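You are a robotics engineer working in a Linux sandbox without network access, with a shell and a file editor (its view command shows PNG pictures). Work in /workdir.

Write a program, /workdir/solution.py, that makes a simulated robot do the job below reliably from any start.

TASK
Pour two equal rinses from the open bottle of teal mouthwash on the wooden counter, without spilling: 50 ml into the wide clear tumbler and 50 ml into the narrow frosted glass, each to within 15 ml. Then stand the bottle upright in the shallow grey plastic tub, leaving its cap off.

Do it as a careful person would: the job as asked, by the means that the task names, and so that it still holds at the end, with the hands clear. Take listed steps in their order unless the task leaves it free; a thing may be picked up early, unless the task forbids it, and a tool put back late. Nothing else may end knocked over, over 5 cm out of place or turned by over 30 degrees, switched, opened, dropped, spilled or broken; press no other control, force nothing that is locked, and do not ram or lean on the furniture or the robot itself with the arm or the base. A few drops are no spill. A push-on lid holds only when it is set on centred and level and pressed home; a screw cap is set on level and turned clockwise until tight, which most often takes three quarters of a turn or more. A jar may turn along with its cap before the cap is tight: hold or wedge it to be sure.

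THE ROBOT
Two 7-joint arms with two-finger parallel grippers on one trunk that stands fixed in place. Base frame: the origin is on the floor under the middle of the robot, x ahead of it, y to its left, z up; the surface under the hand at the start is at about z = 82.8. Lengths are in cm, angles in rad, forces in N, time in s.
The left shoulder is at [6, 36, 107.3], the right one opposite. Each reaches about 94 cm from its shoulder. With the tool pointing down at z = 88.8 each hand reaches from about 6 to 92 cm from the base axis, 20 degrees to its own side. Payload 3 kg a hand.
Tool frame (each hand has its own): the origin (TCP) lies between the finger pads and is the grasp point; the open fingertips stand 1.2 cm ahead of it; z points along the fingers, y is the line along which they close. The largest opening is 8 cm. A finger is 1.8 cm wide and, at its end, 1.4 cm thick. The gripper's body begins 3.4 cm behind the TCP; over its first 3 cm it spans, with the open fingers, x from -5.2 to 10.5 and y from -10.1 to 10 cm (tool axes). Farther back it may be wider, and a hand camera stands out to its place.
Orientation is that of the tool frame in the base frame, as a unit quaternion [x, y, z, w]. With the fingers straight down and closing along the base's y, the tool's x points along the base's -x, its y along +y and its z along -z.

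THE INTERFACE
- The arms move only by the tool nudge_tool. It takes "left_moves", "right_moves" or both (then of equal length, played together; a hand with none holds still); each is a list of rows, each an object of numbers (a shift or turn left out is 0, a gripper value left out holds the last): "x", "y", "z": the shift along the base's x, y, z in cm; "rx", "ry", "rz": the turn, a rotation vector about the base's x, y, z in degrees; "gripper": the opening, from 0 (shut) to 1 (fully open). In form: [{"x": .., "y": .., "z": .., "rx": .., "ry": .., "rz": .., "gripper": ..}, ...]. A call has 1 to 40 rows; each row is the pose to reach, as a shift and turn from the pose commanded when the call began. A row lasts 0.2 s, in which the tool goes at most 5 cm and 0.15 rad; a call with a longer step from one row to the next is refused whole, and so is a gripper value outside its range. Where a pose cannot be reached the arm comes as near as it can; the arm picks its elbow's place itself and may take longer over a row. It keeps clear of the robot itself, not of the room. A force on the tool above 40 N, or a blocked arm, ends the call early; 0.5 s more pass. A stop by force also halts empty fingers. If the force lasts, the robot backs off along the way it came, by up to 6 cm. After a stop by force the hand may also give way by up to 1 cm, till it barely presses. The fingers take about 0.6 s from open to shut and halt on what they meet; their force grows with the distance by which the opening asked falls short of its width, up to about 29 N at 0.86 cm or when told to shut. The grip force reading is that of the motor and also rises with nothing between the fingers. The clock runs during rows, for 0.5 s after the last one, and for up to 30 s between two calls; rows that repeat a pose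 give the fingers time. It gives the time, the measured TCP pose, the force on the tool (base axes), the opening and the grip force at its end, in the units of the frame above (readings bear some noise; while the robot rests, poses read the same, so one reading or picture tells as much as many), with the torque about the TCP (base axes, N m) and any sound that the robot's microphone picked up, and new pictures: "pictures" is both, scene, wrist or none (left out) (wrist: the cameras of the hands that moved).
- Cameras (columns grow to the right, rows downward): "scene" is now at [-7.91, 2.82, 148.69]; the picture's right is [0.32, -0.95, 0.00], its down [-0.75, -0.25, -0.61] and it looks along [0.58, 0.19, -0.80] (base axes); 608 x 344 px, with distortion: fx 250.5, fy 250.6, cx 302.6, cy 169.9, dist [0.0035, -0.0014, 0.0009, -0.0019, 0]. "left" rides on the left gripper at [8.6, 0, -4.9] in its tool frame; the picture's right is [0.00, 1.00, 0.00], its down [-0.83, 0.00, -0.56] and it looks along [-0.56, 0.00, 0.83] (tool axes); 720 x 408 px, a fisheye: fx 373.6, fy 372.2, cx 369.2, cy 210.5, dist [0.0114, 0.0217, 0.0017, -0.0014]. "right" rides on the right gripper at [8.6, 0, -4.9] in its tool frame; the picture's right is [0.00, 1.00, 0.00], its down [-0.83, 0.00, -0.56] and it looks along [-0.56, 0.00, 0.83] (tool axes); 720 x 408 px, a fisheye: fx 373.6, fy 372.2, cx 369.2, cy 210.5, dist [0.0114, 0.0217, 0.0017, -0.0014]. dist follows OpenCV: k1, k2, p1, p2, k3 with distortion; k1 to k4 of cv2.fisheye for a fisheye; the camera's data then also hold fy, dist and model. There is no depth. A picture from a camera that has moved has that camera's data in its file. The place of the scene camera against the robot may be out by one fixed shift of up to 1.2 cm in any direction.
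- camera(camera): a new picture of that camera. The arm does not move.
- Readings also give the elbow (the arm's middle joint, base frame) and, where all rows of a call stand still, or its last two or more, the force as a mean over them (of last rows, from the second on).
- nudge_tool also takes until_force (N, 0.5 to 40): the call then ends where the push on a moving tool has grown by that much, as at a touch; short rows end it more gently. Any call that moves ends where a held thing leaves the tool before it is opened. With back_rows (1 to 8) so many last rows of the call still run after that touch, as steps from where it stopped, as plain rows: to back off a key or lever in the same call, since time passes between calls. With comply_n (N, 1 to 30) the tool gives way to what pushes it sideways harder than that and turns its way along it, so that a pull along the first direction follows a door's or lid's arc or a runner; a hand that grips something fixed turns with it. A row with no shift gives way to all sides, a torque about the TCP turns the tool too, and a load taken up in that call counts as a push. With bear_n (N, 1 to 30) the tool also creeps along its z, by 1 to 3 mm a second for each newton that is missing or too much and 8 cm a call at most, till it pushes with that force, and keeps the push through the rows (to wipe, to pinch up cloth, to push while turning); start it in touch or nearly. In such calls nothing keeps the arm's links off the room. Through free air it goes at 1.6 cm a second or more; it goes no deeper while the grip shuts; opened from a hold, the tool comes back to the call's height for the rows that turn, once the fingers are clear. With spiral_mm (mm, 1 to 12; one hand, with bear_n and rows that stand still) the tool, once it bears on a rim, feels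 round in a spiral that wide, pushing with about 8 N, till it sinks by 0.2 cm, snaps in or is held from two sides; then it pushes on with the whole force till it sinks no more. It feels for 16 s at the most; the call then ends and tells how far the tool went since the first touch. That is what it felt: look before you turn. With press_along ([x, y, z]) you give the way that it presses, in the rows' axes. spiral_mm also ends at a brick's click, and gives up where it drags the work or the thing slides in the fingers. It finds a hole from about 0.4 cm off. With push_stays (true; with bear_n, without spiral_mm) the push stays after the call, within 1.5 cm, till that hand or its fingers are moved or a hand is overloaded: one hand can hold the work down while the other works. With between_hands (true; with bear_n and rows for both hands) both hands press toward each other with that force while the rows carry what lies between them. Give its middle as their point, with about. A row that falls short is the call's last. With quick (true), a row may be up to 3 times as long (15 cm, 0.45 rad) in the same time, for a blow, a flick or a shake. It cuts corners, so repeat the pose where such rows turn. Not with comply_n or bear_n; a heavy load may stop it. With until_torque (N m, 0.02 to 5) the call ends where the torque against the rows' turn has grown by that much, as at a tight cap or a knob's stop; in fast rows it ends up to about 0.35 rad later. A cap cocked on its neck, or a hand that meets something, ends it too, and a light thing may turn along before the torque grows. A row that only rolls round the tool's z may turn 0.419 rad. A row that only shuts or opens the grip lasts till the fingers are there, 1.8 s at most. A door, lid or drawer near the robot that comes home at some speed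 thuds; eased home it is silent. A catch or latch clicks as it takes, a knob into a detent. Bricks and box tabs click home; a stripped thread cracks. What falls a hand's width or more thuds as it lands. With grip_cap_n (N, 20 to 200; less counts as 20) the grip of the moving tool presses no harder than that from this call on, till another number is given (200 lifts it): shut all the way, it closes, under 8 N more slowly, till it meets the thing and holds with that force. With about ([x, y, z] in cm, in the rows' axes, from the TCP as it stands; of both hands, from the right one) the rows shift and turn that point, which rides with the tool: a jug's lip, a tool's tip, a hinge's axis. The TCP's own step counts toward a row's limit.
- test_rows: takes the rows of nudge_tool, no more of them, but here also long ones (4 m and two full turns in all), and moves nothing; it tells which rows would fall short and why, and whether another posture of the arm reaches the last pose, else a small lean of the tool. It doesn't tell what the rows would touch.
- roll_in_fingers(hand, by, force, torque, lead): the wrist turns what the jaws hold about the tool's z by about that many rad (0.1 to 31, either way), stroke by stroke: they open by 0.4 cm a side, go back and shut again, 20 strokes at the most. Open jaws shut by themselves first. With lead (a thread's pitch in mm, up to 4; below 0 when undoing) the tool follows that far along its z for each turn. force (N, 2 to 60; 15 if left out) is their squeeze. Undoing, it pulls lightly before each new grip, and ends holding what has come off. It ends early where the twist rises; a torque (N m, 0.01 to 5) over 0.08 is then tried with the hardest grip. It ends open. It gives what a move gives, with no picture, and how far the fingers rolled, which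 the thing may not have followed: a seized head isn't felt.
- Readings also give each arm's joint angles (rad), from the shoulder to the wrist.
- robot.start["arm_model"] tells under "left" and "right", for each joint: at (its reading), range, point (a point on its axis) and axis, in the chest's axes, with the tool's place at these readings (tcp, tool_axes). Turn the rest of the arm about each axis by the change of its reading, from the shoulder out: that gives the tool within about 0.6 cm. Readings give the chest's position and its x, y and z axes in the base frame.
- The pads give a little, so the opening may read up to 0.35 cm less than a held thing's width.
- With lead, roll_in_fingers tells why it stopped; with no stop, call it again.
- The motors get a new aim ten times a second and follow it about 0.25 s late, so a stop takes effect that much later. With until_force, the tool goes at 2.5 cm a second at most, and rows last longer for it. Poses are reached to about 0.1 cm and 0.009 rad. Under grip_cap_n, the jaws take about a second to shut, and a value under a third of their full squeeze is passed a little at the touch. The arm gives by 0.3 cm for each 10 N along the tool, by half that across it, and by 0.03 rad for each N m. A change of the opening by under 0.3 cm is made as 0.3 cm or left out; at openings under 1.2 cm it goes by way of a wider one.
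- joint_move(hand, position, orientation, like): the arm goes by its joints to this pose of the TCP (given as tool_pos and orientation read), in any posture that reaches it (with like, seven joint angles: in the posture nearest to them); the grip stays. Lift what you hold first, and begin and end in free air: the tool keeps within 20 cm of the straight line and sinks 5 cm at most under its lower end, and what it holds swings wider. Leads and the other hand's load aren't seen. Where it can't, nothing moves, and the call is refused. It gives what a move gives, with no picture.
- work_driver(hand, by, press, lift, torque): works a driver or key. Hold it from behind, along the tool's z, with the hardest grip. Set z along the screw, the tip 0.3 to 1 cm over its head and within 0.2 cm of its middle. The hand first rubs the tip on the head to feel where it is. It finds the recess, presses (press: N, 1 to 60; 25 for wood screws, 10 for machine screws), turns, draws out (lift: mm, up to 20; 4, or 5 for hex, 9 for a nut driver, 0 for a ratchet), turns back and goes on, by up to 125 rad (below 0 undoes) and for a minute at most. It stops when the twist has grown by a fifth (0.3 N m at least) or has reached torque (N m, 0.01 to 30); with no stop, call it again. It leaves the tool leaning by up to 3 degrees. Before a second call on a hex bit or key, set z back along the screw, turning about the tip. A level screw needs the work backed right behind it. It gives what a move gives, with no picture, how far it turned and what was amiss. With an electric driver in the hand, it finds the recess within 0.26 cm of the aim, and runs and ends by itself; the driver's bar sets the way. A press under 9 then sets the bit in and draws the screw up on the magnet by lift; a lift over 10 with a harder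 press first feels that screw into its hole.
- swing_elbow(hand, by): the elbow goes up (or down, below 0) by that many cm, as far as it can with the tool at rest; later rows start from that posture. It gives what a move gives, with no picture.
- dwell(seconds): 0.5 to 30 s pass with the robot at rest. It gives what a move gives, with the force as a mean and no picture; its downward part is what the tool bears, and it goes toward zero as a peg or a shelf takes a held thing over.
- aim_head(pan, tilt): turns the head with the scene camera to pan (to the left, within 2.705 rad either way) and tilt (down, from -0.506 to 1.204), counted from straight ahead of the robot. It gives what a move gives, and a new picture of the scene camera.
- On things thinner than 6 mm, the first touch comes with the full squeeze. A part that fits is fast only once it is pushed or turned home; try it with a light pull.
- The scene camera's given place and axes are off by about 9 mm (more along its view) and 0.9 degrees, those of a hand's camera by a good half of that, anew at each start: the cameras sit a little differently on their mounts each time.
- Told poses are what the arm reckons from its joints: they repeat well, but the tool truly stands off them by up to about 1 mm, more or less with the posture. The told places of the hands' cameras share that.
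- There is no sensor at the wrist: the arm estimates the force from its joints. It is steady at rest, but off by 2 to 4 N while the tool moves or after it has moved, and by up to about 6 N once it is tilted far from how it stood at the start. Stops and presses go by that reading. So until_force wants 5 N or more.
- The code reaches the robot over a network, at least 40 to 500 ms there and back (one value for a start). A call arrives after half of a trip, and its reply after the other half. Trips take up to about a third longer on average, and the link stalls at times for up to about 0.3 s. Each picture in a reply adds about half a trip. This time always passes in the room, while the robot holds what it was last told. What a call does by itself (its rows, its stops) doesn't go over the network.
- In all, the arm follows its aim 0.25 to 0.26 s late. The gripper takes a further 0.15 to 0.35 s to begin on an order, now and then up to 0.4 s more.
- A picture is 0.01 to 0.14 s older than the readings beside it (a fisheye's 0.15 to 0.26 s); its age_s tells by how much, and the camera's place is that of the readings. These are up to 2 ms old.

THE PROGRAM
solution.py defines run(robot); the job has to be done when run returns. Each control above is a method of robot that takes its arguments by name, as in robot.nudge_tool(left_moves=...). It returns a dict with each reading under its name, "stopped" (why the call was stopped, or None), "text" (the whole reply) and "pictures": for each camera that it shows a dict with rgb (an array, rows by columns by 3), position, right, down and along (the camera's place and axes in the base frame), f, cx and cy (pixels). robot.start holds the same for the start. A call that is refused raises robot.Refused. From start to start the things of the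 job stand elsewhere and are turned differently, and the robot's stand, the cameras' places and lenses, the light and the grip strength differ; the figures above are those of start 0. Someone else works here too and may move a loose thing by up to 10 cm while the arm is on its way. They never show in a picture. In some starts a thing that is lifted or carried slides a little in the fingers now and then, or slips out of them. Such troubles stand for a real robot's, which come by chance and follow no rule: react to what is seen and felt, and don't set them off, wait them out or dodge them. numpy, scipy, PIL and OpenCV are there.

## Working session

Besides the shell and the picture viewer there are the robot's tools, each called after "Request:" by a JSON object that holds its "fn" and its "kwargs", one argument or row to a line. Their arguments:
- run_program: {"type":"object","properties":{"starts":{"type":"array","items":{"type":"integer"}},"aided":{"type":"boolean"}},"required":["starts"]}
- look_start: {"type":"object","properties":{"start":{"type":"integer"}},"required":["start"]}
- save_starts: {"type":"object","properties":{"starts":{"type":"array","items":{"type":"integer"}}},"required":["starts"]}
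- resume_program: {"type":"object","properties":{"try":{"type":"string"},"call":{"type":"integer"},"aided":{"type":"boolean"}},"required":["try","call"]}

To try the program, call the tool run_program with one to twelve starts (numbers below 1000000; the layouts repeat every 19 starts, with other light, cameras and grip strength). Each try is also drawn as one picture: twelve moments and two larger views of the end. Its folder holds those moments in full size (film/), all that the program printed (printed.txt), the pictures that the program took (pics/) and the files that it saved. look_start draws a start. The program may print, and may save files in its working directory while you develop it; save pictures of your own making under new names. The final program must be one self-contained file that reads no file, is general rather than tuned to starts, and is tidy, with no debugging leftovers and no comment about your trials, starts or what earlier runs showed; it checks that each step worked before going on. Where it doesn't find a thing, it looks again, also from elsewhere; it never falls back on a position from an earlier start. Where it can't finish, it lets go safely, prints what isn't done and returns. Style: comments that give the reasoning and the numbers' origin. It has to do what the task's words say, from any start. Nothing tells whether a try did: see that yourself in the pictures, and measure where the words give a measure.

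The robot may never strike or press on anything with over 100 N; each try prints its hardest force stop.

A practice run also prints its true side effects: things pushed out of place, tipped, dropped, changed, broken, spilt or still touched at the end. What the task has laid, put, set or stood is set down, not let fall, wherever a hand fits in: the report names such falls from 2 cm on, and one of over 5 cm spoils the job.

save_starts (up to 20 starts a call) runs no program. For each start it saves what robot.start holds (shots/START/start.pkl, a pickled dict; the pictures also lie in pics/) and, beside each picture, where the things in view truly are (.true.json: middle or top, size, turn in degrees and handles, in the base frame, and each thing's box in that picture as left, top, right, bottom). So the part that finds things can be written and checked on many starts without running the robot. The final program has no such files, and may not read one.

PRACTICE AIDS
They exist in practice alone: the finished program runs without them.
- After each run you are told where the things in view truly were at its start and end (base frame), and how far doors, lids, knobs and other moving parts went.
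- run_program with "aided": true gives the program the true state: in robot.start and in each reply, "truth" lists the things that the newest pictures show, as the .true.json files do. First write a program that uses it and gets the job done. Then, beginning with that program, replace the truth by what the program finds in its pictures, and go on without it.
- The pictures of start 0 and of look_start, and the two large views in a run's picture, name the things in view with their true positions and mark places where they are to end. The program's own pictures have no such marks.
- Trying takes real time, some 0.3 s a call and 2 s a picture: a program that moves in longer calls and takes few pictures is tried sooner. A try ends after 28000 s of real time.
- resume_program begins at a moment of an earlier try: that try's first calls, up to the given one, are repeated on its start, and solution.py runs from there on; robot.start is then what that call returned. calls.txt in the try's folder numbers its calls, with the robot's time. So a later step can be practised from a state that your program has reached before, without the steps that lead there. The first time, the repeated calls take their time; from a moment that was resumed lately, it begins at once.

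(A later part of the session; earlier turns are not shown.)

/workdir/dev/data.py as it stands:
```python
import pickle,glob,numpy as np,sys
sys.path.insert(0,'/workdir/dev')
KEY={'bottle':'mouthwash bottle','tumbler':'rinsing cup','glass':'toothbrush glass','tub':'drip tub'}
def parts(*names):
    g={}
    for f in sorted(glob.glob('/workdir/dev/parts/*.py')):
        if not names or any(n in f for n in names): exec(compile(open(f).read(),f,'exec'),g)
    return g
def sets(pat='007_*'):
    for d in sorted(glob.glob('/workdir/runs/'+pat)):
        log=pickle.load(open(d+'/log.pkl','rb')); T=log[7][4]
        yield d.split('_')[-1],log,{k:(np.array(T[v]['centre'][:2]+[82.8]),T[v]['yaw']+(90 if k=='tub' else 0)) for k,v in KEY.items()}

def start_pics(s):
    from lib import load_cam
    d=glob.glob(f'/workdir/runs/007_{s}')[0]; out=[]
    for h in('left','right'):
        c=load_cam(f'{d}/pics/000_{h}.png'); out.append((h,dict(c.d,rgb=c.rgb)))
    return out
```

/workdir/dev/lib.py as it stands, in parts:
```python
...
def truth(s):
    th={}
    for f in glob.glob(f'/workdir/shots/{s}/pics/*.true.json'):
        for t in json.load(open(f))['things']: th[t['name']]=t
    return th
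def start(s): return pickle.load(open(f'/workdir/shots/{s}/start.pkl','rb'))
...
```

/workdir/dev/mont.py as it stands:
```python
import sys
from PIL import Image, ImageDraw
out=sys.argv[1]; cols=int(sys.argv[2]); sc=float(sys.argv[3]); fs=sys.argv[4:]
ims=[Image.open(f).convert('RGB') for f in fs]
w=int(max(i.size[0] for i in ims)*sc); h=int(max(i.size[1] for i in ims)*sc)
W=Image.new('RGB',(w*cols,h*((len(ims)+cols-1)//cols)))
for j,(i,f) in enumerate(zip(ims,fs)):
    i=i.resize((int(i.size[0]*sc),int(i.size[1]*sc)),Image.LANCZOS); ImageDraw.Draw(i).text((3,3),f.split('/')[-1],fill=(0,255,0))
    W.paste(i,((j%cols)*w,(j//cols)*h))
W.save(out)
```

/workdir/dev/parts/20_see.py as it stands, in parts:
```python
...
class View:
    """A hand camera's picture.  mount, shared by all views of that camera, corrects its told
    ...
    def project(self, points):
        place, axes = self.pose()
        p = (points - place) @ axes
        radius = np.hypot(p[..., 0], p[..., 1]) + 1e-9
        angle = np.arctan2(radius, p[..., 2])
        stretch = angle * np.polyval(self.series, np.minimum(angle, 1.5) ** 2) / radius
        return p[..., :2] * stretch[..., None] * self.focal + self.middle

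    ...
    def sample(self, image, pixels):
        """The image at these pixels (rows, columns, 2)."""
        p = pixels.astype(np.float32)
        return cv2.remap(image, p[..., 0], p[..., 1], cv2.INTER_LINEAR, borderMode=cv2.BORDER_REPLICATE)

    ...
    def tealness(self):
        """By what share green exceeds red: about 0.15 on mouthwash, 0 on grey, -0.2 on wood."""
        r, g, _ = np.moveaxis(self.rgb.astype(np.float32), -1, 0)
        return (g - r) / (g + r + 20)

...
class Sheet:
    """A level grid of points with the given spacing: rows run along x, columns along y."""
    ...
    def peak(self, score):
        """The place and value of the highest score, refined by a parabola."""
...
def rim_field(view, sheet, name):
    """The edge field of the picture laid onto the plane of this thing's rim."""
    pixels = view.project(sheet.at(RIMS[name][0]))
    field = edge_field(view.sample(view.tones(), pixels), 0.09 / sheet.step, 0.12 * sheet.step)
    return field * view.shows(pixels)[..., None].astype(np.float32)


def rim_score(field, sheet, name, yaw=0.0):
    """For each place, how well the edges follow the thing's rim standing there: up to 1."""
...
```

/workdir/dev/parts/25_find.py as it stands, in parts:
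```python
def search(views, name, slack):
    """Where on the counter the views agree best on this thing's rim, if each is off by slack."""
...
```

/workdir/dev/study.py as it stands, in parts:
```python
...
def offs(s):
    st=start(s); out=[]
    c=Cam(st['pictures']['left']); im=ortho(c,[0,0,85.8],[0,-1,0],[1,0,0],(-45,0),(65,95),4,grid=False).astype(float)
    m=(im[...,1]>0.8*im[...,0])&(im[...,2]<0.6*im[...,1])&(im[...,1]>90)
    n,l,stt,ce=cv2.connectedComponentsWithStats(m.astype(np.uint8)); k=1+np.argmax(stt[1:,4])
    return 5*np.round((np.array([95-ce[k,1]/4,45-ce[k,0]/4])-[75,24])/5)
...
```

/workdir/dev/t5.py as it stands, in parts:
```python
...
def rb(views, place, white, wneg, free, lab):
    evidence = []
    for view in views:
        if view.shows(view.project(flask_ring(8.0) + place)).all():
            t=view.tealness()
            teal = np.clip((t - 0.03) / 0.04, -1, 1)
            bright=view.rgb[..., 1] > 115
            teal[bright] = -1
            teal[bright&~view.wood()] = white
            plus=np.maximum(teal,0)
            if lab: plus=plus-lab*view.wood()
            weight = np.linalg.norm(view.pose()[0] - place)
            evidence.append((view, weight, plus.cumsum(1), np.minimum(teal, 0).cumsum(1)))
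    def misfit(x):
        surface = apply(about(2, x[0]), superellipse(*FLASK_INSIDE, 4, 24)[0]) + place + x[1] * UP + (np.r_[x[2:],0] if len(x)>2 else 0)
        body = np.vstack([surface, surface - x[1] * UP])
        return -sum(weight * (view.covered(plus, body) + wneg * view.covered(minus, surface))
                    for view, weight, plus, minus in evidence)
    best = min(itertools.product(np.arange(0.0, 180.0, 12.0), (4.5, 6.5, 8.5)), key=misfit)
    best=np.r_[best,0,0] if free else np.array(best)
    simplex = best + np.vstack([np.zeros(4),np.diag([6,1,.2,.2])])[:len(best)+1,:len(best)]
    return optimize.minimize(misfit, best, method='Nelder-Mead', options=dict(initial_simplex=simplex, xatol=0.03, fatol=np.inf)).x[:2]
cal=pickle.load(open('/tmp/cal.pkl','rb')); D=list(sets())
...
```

View /tmp/a.png

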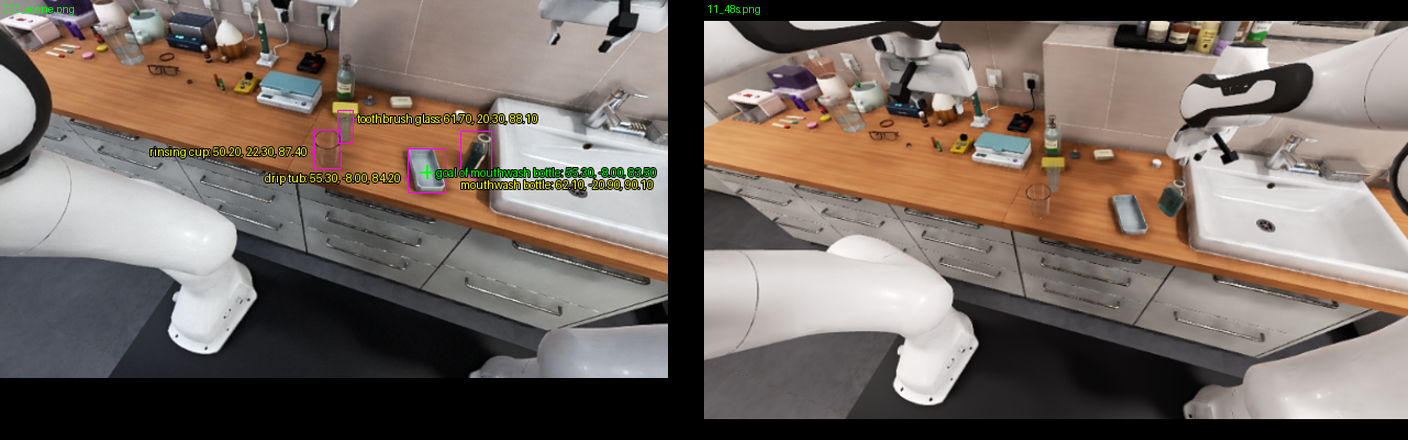

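```bash
cd /workdir/dev
ls ../runs/008_start21/pics ../runs/008_start23/pics | grep png; python mont.py /tmp/a.png 3 0.7 ../runs/008_start2[13]/pics/0[0-9][1-9]_right.png ../runs/004_start5/pics/0{11,14,22,42,50,57}_right.png; python - <<'E'
from lib import *
st=start(0); print(st['arm_model']['right']['range'],st['arm_model']['left']['range'])
E
grep -h -i "short\|reach" ../runs/*/printed.txt | cut -c1-260 | sort | uniq | head -8
```

```text
000_left.png
000_right.png
000_scene.png
005_right.png
013_right.png
029_right.png
000_left.png
000_right.png
000_scene.png
004_right.png
011_right.png
027_right.png
[[-2.86234, 2.86234], [-1.72788, 1.72788], [-2.86234, 2.86234], [0.10472, 3.03687], [-2.86234, 2.86234], [-0.57596, 3.12414], [-3.64774, 2.07694]] [[-2.86234, 2.86234], [-1.72788, 1.72788], [-2.86234, 2.86234], [0.10472, 3.03687], [-2.86234, 2.86234], [-0.57596, 3.12414], [-3.64774, 2.07694]]
0.49 {'stopped': None, 'text': 'every row is in reach', 'every row is in reach': '', 'pictures': {}}
1.38 {'stopped': None, 'text': 'right hand would fall short: row 2 (row 2: the arm is stretched; short by 24.9 cm and 0.0 rad; no clear posture reaches the last pose from here)', 'right hand would fall short': 'row 2 (row 2: the arm is stretched; short by 24.9
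2.88 {'stopped': None, 'text': 'right hand would fall short: row 3, 4 (row 3: joint 7 at its end (1 is at the shoulder); short by 0.0 cm and 0.489 rad; another posture of the arm reaches the last pose)', 'right hand would fall short': 'row 3, 4 (row 3: joint 7
3.39 {'stopped': None, 'text': 'right hand would fall short: row 3, 4 (row 3: joint 7 at its end (1 is at the shoulder); short by 0.8 cm and 0.279 rad; another posture of the arm reaches the last pose)', 'right hand would fall short': 'row 3, 4 (row 3: joint 7
short 0.1367479433117692 0.09352223244031269 [ 1.758  0.648 -1.272  1.922  2.859 -0.574 -1.803]
short 0.1933907960581347 0.9802557099925402 [ 1.21   0.056 -0.73   2.068  2.876 -0.36  -1.737]
short 0.1951922129594321 0.9847215178506952 [-2.143 -0.122  2.239  2.271  1.278  1.265 -0.382]
short 0.22825424421026877 0.9791839696289393 [-1.241  0.7    1.681  2.299  2.419 -0.042 -1.307]
```

View /tmp/a.png

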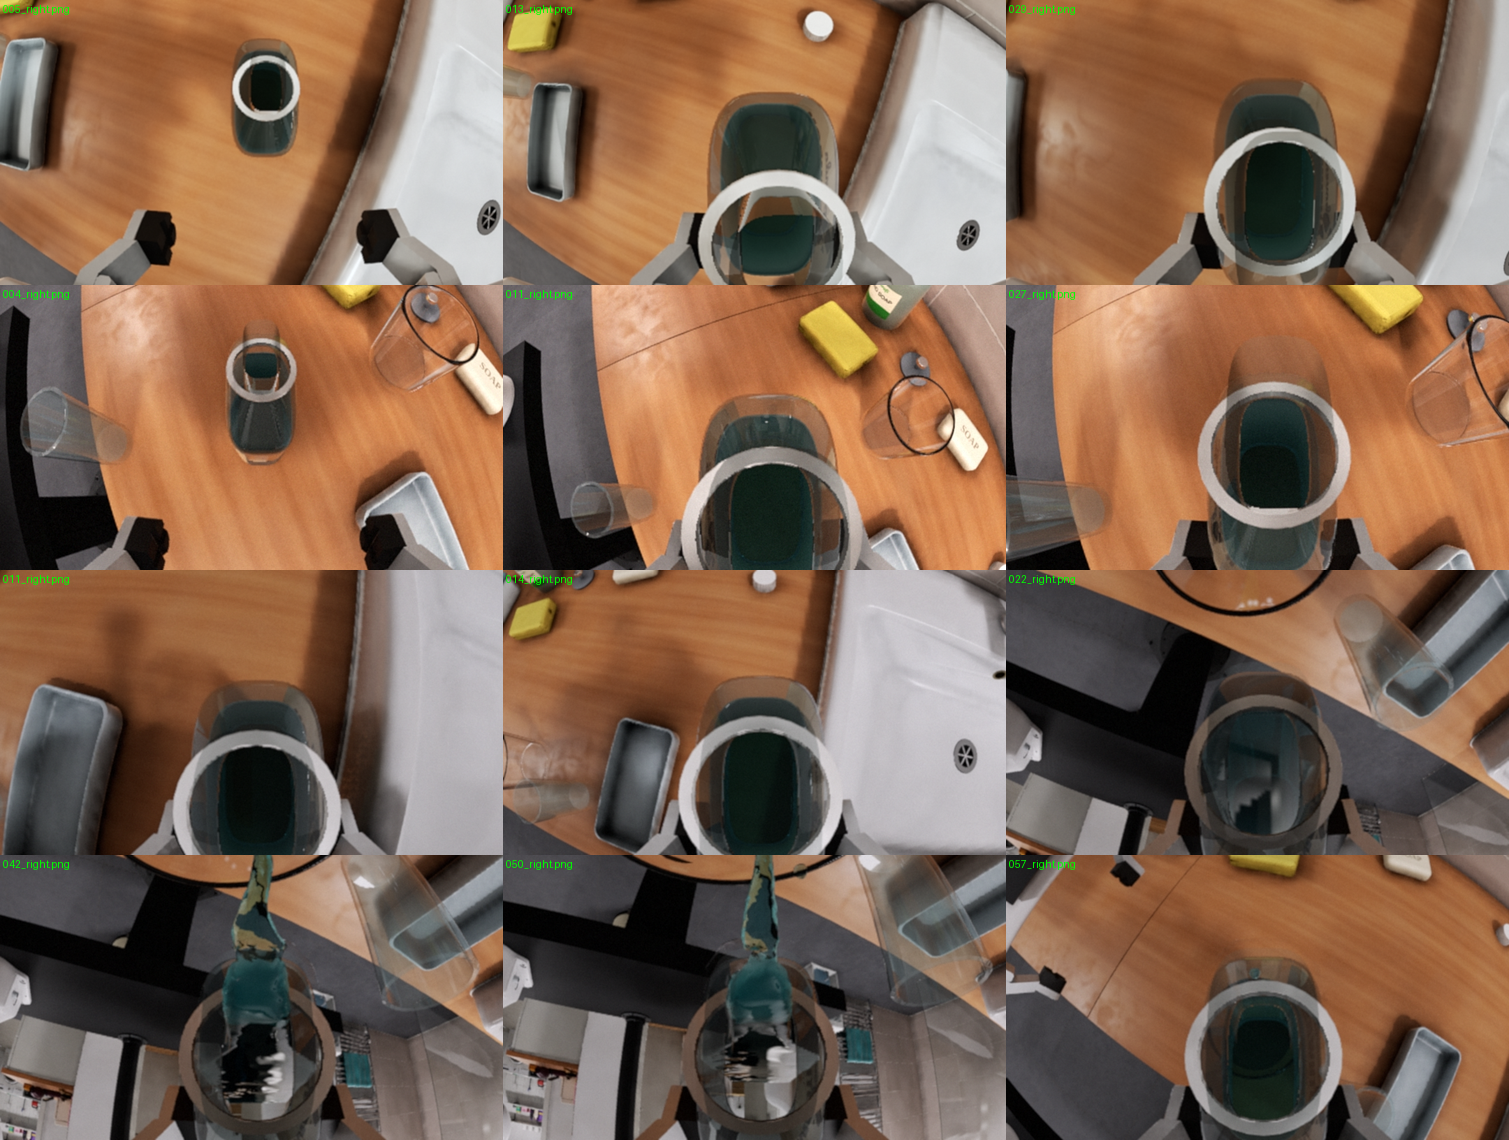

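```bash
cd /workdir/dev && cat > t7.py <<'E'
from data import *
globals().update(parts())
cal=pickle.load(open('/tmp/cal.pkl','rb'))
sh=Sheet(*COUNTER,.2)
for s,log,T in sets():
    m=cal[s][0]; V=[View(l[2],m[l[1]]) for l in log[:8]]+[View(p,m[h]) for h,p in start_pics(s)]; line=s
    for n in('bottle','tumbler','glass'):
        S=np.sort(np.maximum([ndimage.maximum_filter(rim_score(rim_field(v,sh,n),sh,n),3) for v in V],0),0)
        near=np.linalg.norm(sh.xy-T[n][0][:2],axis=-1)<2; line+=' | '+n
        for k in(3,4,5):
            v=S[-k:].mean(0); p,f=sh.peak(v*~near); line+=f' {v[near].max():.2f}/{f:.2f}'
        line+=str(np.round(p).astype(int))
    print(line)
E
python t7.py
```

```text
start19 | bottle 0.90/0.65 0.89/0.50 0.88/0.45[ 59 -21] | tumbler 0.81/0.58 0.79/0.48 0.77/0.42[80 -1] | glass 0.77/0.69 0.75/0.64 0.74/0.60[83 27]
start20 | bottle 0.85/0.59 0.83/0.50 0.74/0.42[ 80 -18] | tumbler 0.84/0.54 0.83/0.45 0.83/0.39[83  3] | glass 0.75/0.66 0.73/0.60 0.72/0.56[88 22]
start21 | bottle 0.84/0.62 0.81/0.50 0.80/0.44[95 27] | tumbler 0.85/0.67 0.84/0.54 0.84/0.47[87  3] | glass 0.66/0.64 0.64/0.60 0.62/0.55[93 27]
start22 | bottle 0.89/0.63 0.88/0.54 0.87/0.44[ 79 -17] | tumbler 0.84/0.53 0.84/0.49 0.83/0.46[ 69 -15] | glass 0.75/0.59 0.74/0.54 0.74/0.50[88 22]
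start23 | bottle 0.89/0.59 0.89/0.45 0.88/0.38[81 15] | tumbler 0.80/0.60 0.78/0.50 0.77/0.48[59 -1] | glass 0.71/0.67 0.70/0.62 0.68/0.58[83 17]
start24 | bottle 0.76/0.58 0.73/0.46 0.70/0.40[90 17] | tumbler 0.84/0.48 0.83/0.41 0.83/0.38[91 18] | glass 0.69/0.70 0.69/0.64 0.67/0.59[88 17]
start25 | bottle 0.89/0.58 0.88/0.47 0.88/0.43[94 17] | tumbler 0.84/0.50 0.83/0.48 0.82/0.44[96 18] | glass 0.68/0.73 0.67/0.69 0.66/0.66[93 17]
start26 | bottle 0.88/0.61 0.88/0.55 0.87/0.47[ 80 -17] | tumbler 0.85/0.55 0.84/0.50 0.82/0.48[51  7] | glass 0.74/0.70 0.73/0.66 0.72/0.61[88 26]
start27 | bottle 0.90/0.59 0.88/0.45 0.83/0.38[57 -9] | tumbler 0.84/0.52 0.84/0.42 0.83/0.38[83 -1] | glass 0.70/0.61 0.69/0.55 0.67/0.50[88 17]
start28 | bottle 0.87/0.66 0.84/0.51 0.79/0.43[90 22] | tumbler 0.81/0.56 0.81/0.50 0.80/0.46[ 77 -25] | glass 0.64/0.71 0.63/0.66 0.58/0.61[88 22]
```

```bash
cd /workdir/dev && cat > t7.py <<'E'
from data import *
globals().update(parts())
cal=pickle.load(open('/tmp/cal.pkl','rb'))
sh=Sheet(*COUNTER,.2)
for s,log,T in sets():
    m=cal[s][0]; V=[View(l[2],m[l[1]]) for l in log[:8]]+[View(p,m[h]) for h,p in start_pics(s)]; line=s; n='glass'
    S=np.maximum([ndimage.maximum_filter(rim_score(rim_field(v,sh,n),sh,n),3) for v in V],0)
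    near=np.linalg.norm(sh.xy-T[n][0][:2],axis=-1)<2
    _,_=0,0
    p,f=sh.peak(np.sort(S,0)[-4:].mean(0)*~near); i=tuple(np.round((p-sh.low)/sh.step).astype(int)); j=tuple(np.round((T[n][0][:2]-sh.low)/sh.step).astype(int))
    for h in(1,5,8):
        C=np.array([ndimage.gaussian_filter(v.sample(v.tealness(),v.project(sh.at(h))),3) for v in V])
        w=S**3+1e-9; c=(C*w).sum(0)/w.sum(0); line+=f' | h{h} true {c[j]:.2f} false {c[i]:.2f}'
        v=np.sort(S,0)[-4:].mean(0)-3*np.maximum(c+.09,0); p,f=sh.peak(v*~near); line+=f' {v[near].max():.2f}/{f:.2f}{np.round(p).astype(int)}'
    print(line)
E
python t7.py
```

```text
start19 | h1 true -0.15 false 0.18 0.75/0.45[74 12] | h5 true -0.14 false -0.05 0.75/0.52[83 27] | h8 true -0.16 false -0.01 0.75/0.45[74 12]
start20 | h1 true -0.12 false 0.20 0.73/0.48[80 12] | h5 true -0.11 false -0.03 0.73/0.48[80 12] | h8 true -0.13 false 0.00 0.73/0.48[80 12]
start21 | h1 true -0.11 false 0.15 0.64/0.47[83 12] | h5 true -0.09 false -0.03 0.64/0.47[83 12] | h8 true -0.07 false -0.00 0.58/0.47[83 12]
start22 | h1 true -0.10 false 0.26 0.74/0.45[80 12] | h5 true -0.10 false -0.01 0.74/0.45[80 12] | h8 true -0.11 false 0.02 0.74/0.45[80 12]
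start23 | h1 true -0.13 false 0.19 0.70/0.55[76  1] | h5 true -0.13 false -0.04 0.70/0.55[76  1] | h8 true -0.13 false -0.01 0.70/0.55[76  1]
start24 | h1 true -0.08 false 0.28 0.67/0.44[58  1] | h5 true -0.08 false -0.00 0.66/0.44[58  1] | h8 true -0.10 false 0.04 0.69/0.44[58  1]
start25 | h1 true -0.09 false 0.24 0.66/0.44[85  8] | h5 true -0.08 false -0.02 0.64/0.51[93 17] | h8 true -0.09 false 0.01 0.67/0.44[85  8]
start26 | h1 true -0.11 false 0.18 0.73/0.54[53  7] | h5 true -0.10 false -0.03 0.73/0.49[88 26] | h8 true -0.13 false 0.01 0.73/0.48[50 19]
start27 | h1 true -0.12 false 0.23 0.69/0.44[82 -1] | h5 true -0.11 false -0.02 0.69/0.44[82 -1] | h8 true -0.13 false 0.02 0.69/0.44[80  8]
start28 | h1 true -0.11 false 0.22 0.63/0.44[84  3] | h5 true -0.10 false -0.02 0.63/0.47[88 22] | h8 true -0.11 false 0.02 0.63/0.43[84  3]
```

```bash
cd /workdir/dev && cat > parts/10_head.py <<'E'
"""Pour 50 ml of mouthwash into each of two glasses, then stand the bottle in the tub.

Both hand cameras first survey the counter; the rims that they see also correct the
cameras' mounts.  One hand then takes the flask by its flat faces and tips it forward in
small steps while the other hand's camera reads the level in the glass.  Where one grip or
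one arm cannot do the next step, the bottle is stood on free wood and taken anew.

Lengths are in cm, volumes in ml, angles in degrees unless a name or comment says rad.
A pose is a 4 x 4 matrix; most functions take whole arrays of them.
"""
import itertools
from collections import namedtuple

import cv2
import numpy as np
from scipy import ndimage, optimize
from scipy.spatial.transform import Rotation

TOP = 82.8                      # height of the counter, from the robot's description
UP = np.array([0.0, 0.0, 1.0])
SIDE = {'left': 1, 'right': -1}
OTHER = {'left': 'right', 'right': 'left'}
COUNTER = (30, -55), (108, 45)  # the part of the counter that the hands can work on
RINSE = 50.0

# Sizes of the things, measured in rectified close-ups.  Heights count from the counter.
# The flask's section is a superellipse of power 4; the rows are (height, half width), and
# its half thickness is FLASK_FLAT times its half width.  A round white collar rings the neck.
FLASK = np.array([(0.0, 3.6), (0.3, 3.8), (9.6, 3.8), (10.4, 3.55), (12.4, 1.4), (14.6, 1.4)])
FLASK_FLAT = 4.2 / 7.6
FLASK_WALL = 0.12
COLLAR_HEIGHT = 12.55
TUB_FLOOR = 0.4
# Each thing as an obstacle: half length, half width, radius of its corners, height.
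SOLIDS = {'tub': (8.0, 4.0, 1.0, 2.8), 'tumbler': (4.0, 4.0, 4.0, 9.2),
          'bottle': (3.8, 2.1, 1.5, 14.6), 'glass': (2.5, 2.5, 2.5, 10.5)}
# What is looked for in pictures: the height of each thing's rim and the radii of its edges.
RIMS = {'tub': (2.5, None), 'tumbler': (9.15, (3.7, 3.95)),
        'bottle': (COLLAR_HEIGHT, (1.34, 1.66)), 'glass': (10.5, (2.3, 2.5))}
# The hollow of each glass: height of its floor, radius there, growth of the radius per cm.
HOLLOWS = {'tumbler': (0.9, 3.2, 0.06), 'glass': (0.9, 2.0, 0.03)}

Thing = namedtuple('Thing', 'place yaw')


class Unfinished(Exception):
    """The job cannot go on; the text says why."""


class Setback(Exception):
    """A step did not go as planned and has to be planned anew; the text says what was noticed."""


# ---------------------------------------------------------------------------- geometry

def norm(v):
    return np.linalg.norm(v, axis=-1)


def unit(v):
    return v / (norm(v)[..., None] + 1e-12)


def dot(a, b):
    return (a * b).sum(-1)


def across(v, axis):
    """The part of v at right angles to the axis."""
    return v - axis * dot(v, axis)[..., None]


def heading(azimuth):
    a = np.radians(azimuth)
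    return np.stack([np.cos(a), np.sin(a), 0 * a], -1)


def azimuth_of(v):
    return np.degrees(np.arctan2(v[..., 1], v[..., 0]))


def wrap(angle, period=360.0):
    return (angle + period / 2) % period - period / 2


def grid(*values):
    """All combinations of the values, as one flat array for each."""
    return [v.ravel() for v in np.meshgrid(*(np.array(v, float) for v in values), indexing='ij')]


def turn(vector):
    """Rotation matrices of rotation vectors."""
    v = np.asarray(vector, float)
    return Rotation.from_rotvec(v.reshape(-1, 3), degrees=True).as_matrix().reshape(v.shape + (3,))


def turn_of(matrix):
    return Rotation.from_matrix(matrix).as_rotvec(degrees=True)


def about(axis, angle):
    """Rotation matrices about the y (1) or z (2) axis."""
    return turn(np.multiply.outer(angle, np.eye(3)[axis]))


def apply(matrix, points):
    """Turn the points (k, 3) by each of the matrices (..., 3, 3)."""
    return points @ np.swapaxes(matrix, -1, -2)


def pose(place, axes):
    out = np.zeros(np.broadcast_shapes(np.shape(place)[:-1], axes.shape[:-2]) + (4, 4))
    out[..., :3, :3], out[..., :3, 3], out[..., 3, 3] = axes, place, 1
    return out


def place_of(poses):
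    return poses[..., :3, 3]


def axes_of(poses):
    return poses[..., :3, :3]


def shifted(poses, by):
    return pose(place_of(poses) + by, axes_of(poses))


def carry(poses, points):
    """Where the points (k, 3) of a body are in each of its poses."""
    return apply(axes_of(poses), points) + place_of(poses)[..., None, :]


def standing(thing):
    return pose(thing.place, about(2, thing.yaw))


def tool_axes(azimuth, pitch):
    """Fingers that point to this azimuth, by pitch below the level, the camera over or ahead of them."""
    return about(2, azimuth) @ about(1, pitch) @ np.array([[0, 0, 1], [0, -1, 0], [1, 0, 0.0]])


def descend(misfit, first, steps, fine):
    """The nearest minimum of a function that has no usable slope."""
    simplex = np.array(first, float) + np.vstack([np.zeros(len(steps)), np.diag(steps)])
    options = dict(initial_simplex=simplex, xatol=fine, fatol=np.inf)
    return optimize.minimize(misfit, simplex[0], method='Nelder-Mead', options=options).x


def superellipse(half_x, half_y, power, count):
    """Points on such an outline in the plane z = 0, about evenly spaced, and their normals."""
    d = heading(np.arange(count) * 360.0 / count) * [half_x, half_y, 0]
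    points = d / ((np.abs(d[:, :2] / [half_x, half_y]) ** power).sum(1) ** (1 / power))[:, None]
    normals = np.sign(points) * np.abs(points) ** (power - 1) / np.array([half_x, half_y, 1]) ** power
    return points, unit(normals)


def flask_ring(height, count=24, inset=0.0):
    half = np.interp(height, *FLASK.T)
    return superellipse(half - inset, half * FLASK_FLAT - inset, 4, count)[0] + height * UP


def rim_outline(name, yaw=0.0):
    """Points on the edges of a thing's rim, about its middle, and their normals."""
    if name == 'tub':
        # A rounded rectangle, with a wall of 0.3 cm; the long side lies along yaw.
        edges = [superellipse(*(np.array(SOLIDS[name][:2]) - wall), 9, 200) for wall in (0.05, 0.35)]
    else:
        edges = [superellipse(r, r, 2, 96) for r in RIMS[name][1]]
    return tuple(apply(about(2, yaw), np.vstack(part)) for part in zip(*edges))


def corner(a, b):
    """Distance from a body, given the distances from two of its faces that meet at right angles."""
    return np.hypot(np.maximum(a, 0), np.maximum(b, 0)) + np.minimum(np.maximum(a, b), 0)


def gap_to(name, thing, points):
    """Distance of the points from a standing thing; below 0 inside it."""
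    length, width, rounding, height = SOLIDS[name]
    local = np.abs((points - thing.place) @ about(2, thing.yaw))
    beside = corner(local[..., 0] - length + rounding, local[..., 1] - width + rounding) - rounding
    return corner(beside, points[..., 2] - TOP - height)
E
cat > parts/20_see.py <<'E'


# ---------------------------------------------------------------------------- pictures

class View:
    """A hand camera's picture.  mount, shared by all views of that camera, corrects its told
    pose by a shift (cm) and a turn (degrees) in the camera's own axes."""

    def __init__(self, picture, mount):
        self.rgb = picture['rgb'].astype(np.float32)
        # On this scale a change by the same share counts the same, in light or in shade.
        self.tones = np.log(self.rgb + 20)
        # By what share green exceeds red: about 0.15 on mouthwash, 0 on grey, -0.2 on wood.
        self.tealness = (self.rgb[..., 1] - self.rgb[..., 0]) / (self.rgb[..., 1] + self.rgb[..., 0] + 20)
        self.mount = mount
        self.told = pose(picture['position'], np.column_stack([picture[k] for k in ('right', 'down', 'along')]))
        self.focal = np.array([picture['f'], picture['fy']])
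        self.middle = np.array([picture['cx'], picture['cy']])
        self.series = np.r_[np.array(picture['dist'])[::-1], 1.0]

    def pose(self):
        return self.told @ pose(self.mount[:3], turn(self.mount[3:]))

    def project(self, points):
        camera = self.pose()
        p = (points - place_of(camera)) @ axes_of(camera)
        radius = np.hypot(p[..., 0], p[..., 1]) + 1e-9
        angle = np.arctan2(radius, p[..., 2])
        stretch = angle * np.polyval(self.series, np.minimum(angle, 1.5) ** 2) / radius
        return p[..., :2] * stretch[..., None] * self.focal + self.middle

    def shows(self, pixels, border=2):
        size = np.array(self.rgb.shape[1::-1])
        return ((pixels > border) & (pixels < size - 1 - border)).all(-1)

    def covered(self, row_sums, points):
        """The sum of an image inside the outline of the convex body with these corners, to a
        fraction of a pixel.  row_sums is the image summed up along its rows (Green's theorem)."""
        hull = cv2.convexHull(self.project(points).astype(np.float32))[:, 0]
        steps = np.roll(hull, -1, 0) - hull
        parts = (np.arange(24) + 0.5) / 24
        path = hull[:, None] + steps[:, None] * parts[:, None] - [0.5, 0]
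        sums = ndimage.map_coordinates(row_sums, [path[..., 1], path[..., 0]], order=1, mode='nearest')
        return float(sums.mean(1) @ steps[:, 1])

    def wood(self):
        """Where the picture shows the counter: the hue of most of its orange pixels, in light or
        in shade.  Tiles and basin, even where the wood colours them, are bluer by over 0.08."""
        r, g, b = np.moveaxis(cv2.GaussianBlur(self.rgb, (0, 0), 1.0), -1, 0) + 1
        green, blue = g / r, b / r
        orange = (r > 60) & (green < 0.8) & (blue < 0.6)
        if orange.sum() < 1000:
            return np.zeros_like(orange)
        return (r > 22) & (np.abs(green - np.median(green[orange])) < 0.08) & (blue < np.median(blue[orange]) + 0.08)


def sample(image, pixels):
    """The image at these pixels (rows, columns, 2)."""
    p = pixels.astype(np.float32)
    return cv2.remap(image, p[..., 0], p[..., 1], cv2.INTER_LINEAR, borderMode=cv2.BORDER_REPLICATE)


class Sheet:
    """A level grid of points with the given spacing: rows run along x, columns along y."""

    def __init__(self, low, high, step):
        self.low, self.step = np.array(low[:2], float), step
        x, y = (np.arange(a, b + step / 2, step) for a, b in zip(low[:2], high[:2]))
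        self.xy = np.stack(np.meshgrid(x, y, indexing='ij'), -1)

    def at(self, z):
        return np.dstack([self.xy, np.full(self.xy.shape[:2], z)])

    def within(self, distance, of):
        return norm(self.xy - of[:2]) <= distance

    def peak(self, score):
        """The place and value of the highest score, refined by a parabola."""
        i = np.array(np.unravel_index(np.argmax(score), score.shape))
        value, offset = score[tuple(i)], np.zeros(2)
        for axis, d in enumerate(np.eye(2, dtype=int)):
            if 0 < i[axis] < score.shape[axis] - 1:
                before, after = score[tuple(i - d)], score[tuple(i + d)]
                offset[axis] = (before - after) / (2 * (before - 2 * value + after) - 1e-9)
        return self.low + (i + offset) * self.step, float(value)


def edge_field(view, points, step):
    """For each point of a grid, (cos, sin) of twice the direction of the edge seen there: of
    length 1 at a clear edge, 0 where there is none.  Doubling the angle makes light and dark
    rims, lines and steps all count alike, as glass shows them on changing backgrounds.
    An edge is clear if the tone changes by more than about 12 % per cm."""
    pixels = view.project(points)
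    image = cv2.GaussianBlur(sample(view.tones, pixels), (0, 0), min(0.09 / step, 1.0))
    a, b = (cv2.Sobel(image, cv2.CV_32F, dx, 1 - dx, scale=1 / 8) for dx in (0, 1))
    aa, bb, ab = dot(a, a), dot(b, b), dot(a, b)
    weight = view.shows(pixels) / (aa + bb + (0.12 * step) ** 2)
    return (np.dstack([aa - bb, 2 * ab]) * weight[..., None]).astype(np.float32)


def rim_field(view, sheet, name):
    return edge_field(view, sheet.at(TOP + RIMS[name][0]), sheet.step)


def rim_score(field, sheet, name, yaw=0.0):
    """For each place, how well the edges follow the thing's rim standing there: up to 1."""
    points, normals = rim_outline(name, yaw)
    reach = int(np.abs(points).max() / sheet.step) + 2
    cells = points[:, :2] / sheet.step + reach
    doubled = heading(2 * azimuth_of(normals))[:, :2] / len(points)
    kernel = np.zeros((2 * reach + 1, 2 * reach + 1, 2), np.float32)
    for neighbour in itertools.product((0, 1), repeat=2):
        cell = np.floor(cells).astype(int) + neighbour
        np.add.at(kernel, tuple(cell.T), doubled * np.prod(1 - np.abs(cells - cell), 1)[:, None])
    return sum(cv2.filter2D(field[..., k], -1, kernel[..., k], borderType=cv2.BORDER_CONSTANT) for k in (0, 1))


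def sight(view, name, thing, within):
    """The best match for a thing's rim within that distance of its place: (place, score)."""
    room = within + SOLIDS[name][0] + 2
    sheet = Sheet(thing.place - room, thing.place + room, 0.1)
    score = rim_score(rim_field(view, sheet, name), sheet, name, thing.yaw)
    rough, best = sheet.peak(score * sheet.within(within, thing.place))
    # A blurred rim scores well over a patch of 0.5 cm; the rim stands in the middle of that.
    smooth = ndimage.gaussian_filter(score, 3) * sheet.within(0.6, rough)
    return np.r_[sheet.peak(smooth)[0], TOP], best
E
cat > parts/25_find.py <<'E'


# ---------------------------------------------------------------------------- finding things

def search(views, name, sheet, allowed, slack, yaws):
    """The allowed place at which the views, each off by up to slack, agree best on the thing's
    rim: (thing, score).  A rim scores 0.6 to 0.9 where it stands and under 0.5 elsewhere."""
    fields = [rim_field(view, sheet, name) for view in views]
    found = []
    for yaw in yaws if name == 'tub' else (0.0,):
        scores = [ndimage.maximum_filter(rim_score(field, sheet, name, yaw), 1 + 2 * round(slack / sheet.step))
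                  for field in fields]
        # Fingers and other things hide a rim in some views, so only the four best ones count.
        votes = np.sort(np.maximum(scores, 0), 0)[-4:].mean(0) * allowed
        place, rank = sheet.peak(ndimage.gaussian_filter(votes, 0.6 * slack / sheet.step))
        found.append((rank, Thing(np.r_[place, TOP], yaw), float(votes[sheet.within(0.5, place)].max())))
    return max(found, key=lambda f: f[0])[1:]


def search_counter(views, slack):
    """The best match for each thing on the whole counter, none standing in another, and its score."""
    sheet = Sheet(*COUNTER, 0.25)
    # The shoulder of the soap dispenser passes for the narrow glass's rim, but its foot is
    # green, where the empty glasses let the wood shine through.
    feet = np.median([sample(view.tealness, view.project(sheet.at(TOP + 1))) for view in views], 0)
    things, scores = {}, {}
    for name in SOLIDS:
        allowed = ndimage.gaussian_filter(feet, 2) < 0.03 if name in HOLLOWS else np.ones(feet.shape, bool)
        for other, thing in things.items():
            allowed &= gap_to(other, thing, sheet.at(TOP)) > 1.0
        things[name], scores[name] = search(views, name, sheet, allowed, slack, np.arange(0.0, 180.0, 7.5))
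    return things, scores


def search_near(views, name, thing, within):
    """The best match for a thing within that distance of where it was, and its score."""
    for reach, slack, swing in ((within, 0.4, np.arange(-90.0, 90.0, 5.0)), (0.8, 0.1, np.arange(-4.0, 4.1))):
        room = reach + SOLIDS[name][0] + 2
        sheet = Sheet(thing.place - room, thing.place + room, max(slack / 2, 0.1))
        yaws = thing.yaw + (swing if within > 2 else swing[np.abs(swing) <= 5])
        found, score = search(views, name, sheet, sheet.within(reach, thing.place), slack, yaws)
        thing = found if name == 'tub' else thing._replace(place=found.place)
    return thing, score


def calibrate(views, things, mounts):
    """Correct the mounts, and the things' places, until all views agree on the rims' middles."""
    for within in (2.0, 0.8):
        marks = []
        for (k, name), view in itertools.product(enumerate(things), views):
            place, score = sight(view, name, things[name], within)
            if score > 0.5:
                marks.append((k, RIMS[name][0], view, view.project(place + RIMS[name][0] * UP), score))

        def misfit(x):
            for hand, mount in zip(SIDE, x[:12].reshape(2, 6)):
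                mounts[hand][:] = mount
            xy = x[12:].reshape(-1, 2)
            # A clear rim is found to 0.6 pixels.  The mounts are off by about 0.5 cm and degrees.
            errors = [(view.project(np.r_[xy[k], TOP + height]) - pixel) * score / 0.5
                      for k, height, view, pixel, score in marks]
            return np.concatenate(errors + [x[:12] / 0.5])

        first = np.concatenate([mounts[hand] for hand in SIDE] + [t.place[:2] for t in things.values()])
        x = optimize.least_squares(misfit, first, loss='soft_l1', f_scale=1.5).x
        misfit(x)
        for name, xy in zip(things, x[12:].reshape(-1, 2)):
            things[name] = things[name]._replace(place=np.r_[xy, TOP])
        things['tub'] = search_near(views, 'tub', things['tub'], 0.8)[0]


def read_bottle(views, place):
    """The yaw of the standing bottle's wide side and the level in it.  The surface of the
    mouthwash looks dark teal from everywhere, but for where the white collar hides it; the
    walls under it may show the label or mirror the wood, so they count only where they are teal."""
    evidence = []
    for view in views:
        if view.shows(view.project(flask_ring(8.0) + place)).all():
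            teal = np.clip((view.tealness - 0.03) / 0.04, -1, 1)
            teal = np.where(view.rgb[..., 1] < 115, teal, np.where(view.wood(), -1, -0.3))
            weight = norm(place_of(view.pose()) - place)
            evidence.append((view, weight, np.maximum(teal, 0).cumsum(1), np.minimum(teal, 0).cumsum(1)))

    def misfit(x):
        yaw, level, shift = x[0], np.clip(x[1], 1, 10), np.r_[np.clip(x[2:], -0.5, 0.5), 0]
        floor = apply(about(2, yaw), flask_ring(1.0, inset=FLASK_WALL)) - UP + place + shift
        surface = floor + level * UP
        return -sum(weight * (view.covered(plus, np.vstack([floor, surface])) + 1.5 * view.covered(minus, surface))
                    for view, weight, plus, minus in evidence)

    rough = min(zip(*grid(range(0, 180, 12), (3, 5, 7, 9), [0], [0])), key=misfit)
    yaw, level = descend(misfit, rough, (6, 1, 0.2, 0.2), 0.03)[:2]
    return yaw, float(np.clip(level, 1, 10))


def find_collar(view, bottle, within, lifts=(0.0,)):
    """By how much the collar is off its place on a bottle in this pose, in the bottle's axes,
    and its score.  lifts are the shifts along the bottle that are tried: the ring's size tells."""
    sheet = Sheet(-np.full(2, within + 2), np.full(2, within + 2), 0.05)
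    found = []
    for lift in lifts:
        field = edge_field(view, carry(bottle, sheet.at(COLLAR_HEIGHT + lift)), sheet.step)
        found.append(sheet.peak(rim_score(field, sheet, 'bottle') * sheet.within(within, np.zeros(2))))
    scores = np.array([score for _, score in found])
    weights = np.maximum(scores - 0.85 * scores.max(), 1e-9)
    return np.average([np.r_[xy, lift] for (xy, _), lift in zip(found, lifts)], 0, weights), scores.max()


def read_rinse(view, name, place):
    """How much mouthwash stands in a glass."""
    floor, radius, growth = HOLLOWS[name]
    teal = np.clip((view.tealness - 0.0) / 0.05, -1, 1).cumsum(1)
    circle = heading(np.arange(0, 360, 10))

    def misfit(x):
        depth, foot = np.clip(x[0], 0, 8), place + np.r_[np.clip(x[1:], -0.6, 0.6), floor]
        return -view.covered(teal, np.vstack([circle * radius, circle * (radius + growth * depth) + depth * UP]) + foot)

    rough = min(zip(*grid(np.arange(0, 7, 0.5), [0], [0])), key=misfit)
    x = descend(misfit, rough, (0.3, 0.2, 0.2), 0.01)
    depth = np.clip(x[0], 0, 8) * (misfit(x) < 0)
    return float(np.pi * (radius + growth * depth / 2) ** 2 * depth)
E
cat > parts/30_room.py <<'E'


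# ---------------------------------------------------------------------------- the room

class Room:
    """What the arms keep clear of: counter, wall, basin, the things of the job and all else."""

    # The basin's height and the tap's, measured in pictures from the side.  Nothing that stands
    # farther than BACK from the wall is taller than the basin; the tap is 20 cm into the basin.
    BASIN, TALL, BACK = 8.3, 22.0, 19.0

    def __init__(self, views, things):
        self.things = things
        self.sheet = sheet = Sheet((20, -75), (115, 70), 0.5)
        woods = [view.wood().astype(np.float32) for view in views]

        def wood_behind(height):
            pixels = [view.project(sheet.at(TOP + height)) for view in views]
            return sum((sample(w, p) > 0.5) & v.shows(p) for v, w, p in zip(views, woods, pixels)) >= 2

        # Nothing stands at a point through which two views see the wood.
        empty = np.array([wood_behind(height) for height in np.arange(self.TALL)])
        x, y = np.moveaxis(sheet.xy, -1, 0)
        rows = x[empty[0][:, np.abs(y[0] + 7) < 18].mean(1) > 0.4, 0]
        if len(rows) < 40:
            raise Unfinished('the counter was not recognised')
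        self.front, self.wall = rows[0], rows[-1] - 0.5
        self.basin = y[0, empty[0][(x[:, 0] > self.front + 8) & (x[:, 0] < self.wall - 3)].mean(0) > 0.4][0] - 0.2

        height = np.where(empty.any(0), empty.argmax(0), self.TALL)
        height = np.where(x < self.wall - self.BACK, np.minimum(height, self.BASIN), height)
        # The basin and the things have better models, and glare hides the wood at the front.
        height[(x < self.front + 10) | (x > self.wall - 2) | (y < self.basin + 3)] = 0
        for name, thing in things.items():
            height[gap_to(name, thing, sheet.at(TOP)) < 3] = 0
        height[(x > self.wall - self.BACK) & (y < self.basin - 20)] = self.TALL
        height = ndimage.maximum_filter(ndimage.grey_opening(height, 3), 3)[::2, ::2]
        self.clutter = ndimage.distance_transform_edt(height[..., None] <= np.arange(40) - 0.5 * (np.arange(40) > 0))

    def gap(self, points, skip=()):
        """Distance of each point from the nearest obstacle, but for those named in skip."""
        x, y, z = points[..., 0], points[..., 1], points[..., 2] - TOP
        cells = np.stack([x - self.sheet.low[0], y - self.sheet.low[1], z])
        gaps = [self.wall - x, corner(corner(self.front + 3 - x, y - self.basin), z - self.BASIN),
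                ndimage.map_coordinates(self.clutter, cells, order=1, mode='nearest') - 0.3]
        if 'counter' not in skip:
            gaps.append(z)
        gaps += [gap_to(name, thing, points) for name, thing in self.things.items() if name not in skip]
        return np.min(gaps, 0)

    def free_spots(self):
        """Places on bare wood where the bottle can stand in any yaw, with 3 cm to spare."""
        x, y = grid(np.arange(self.front + 7, self.wall - 10, 4), np.arange(self.basin + 8, COUNTER[1][1] - 15, 4))
        spots = np.column_stack([x, y, np.full_like(x, TOP)])
        return spots[self.gap(spots, ('counter', 'bottle')) > 7]
E
cat > parts/40_arm.py <<'E'


# ---------------------------------------------------------------------------- hand and arm

CAMERA = np.array([8.6, 0.0, -4.9])     # in the tool frame; it looks 34 degrees off the fingers
DOWN = tool_axes(0.0, 90.0)


def hand_balls(opening):
    """Balls (x, y, z, radius) that fill the hand, in the tool frame: from the robot's
    description and from pictures that the one hand's camera took of the other."""
    balls = [(0, 0, -13.5, 4.8), (0, 0, -18, 5.0), (0, 0, -25, 5.2), (6.3, 0, -8.3, 1.6), (9.2, 0, -7.2, 1.7)]
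    for s in (-1, 1):
        finger = s * (opening / 2 + 0.7)
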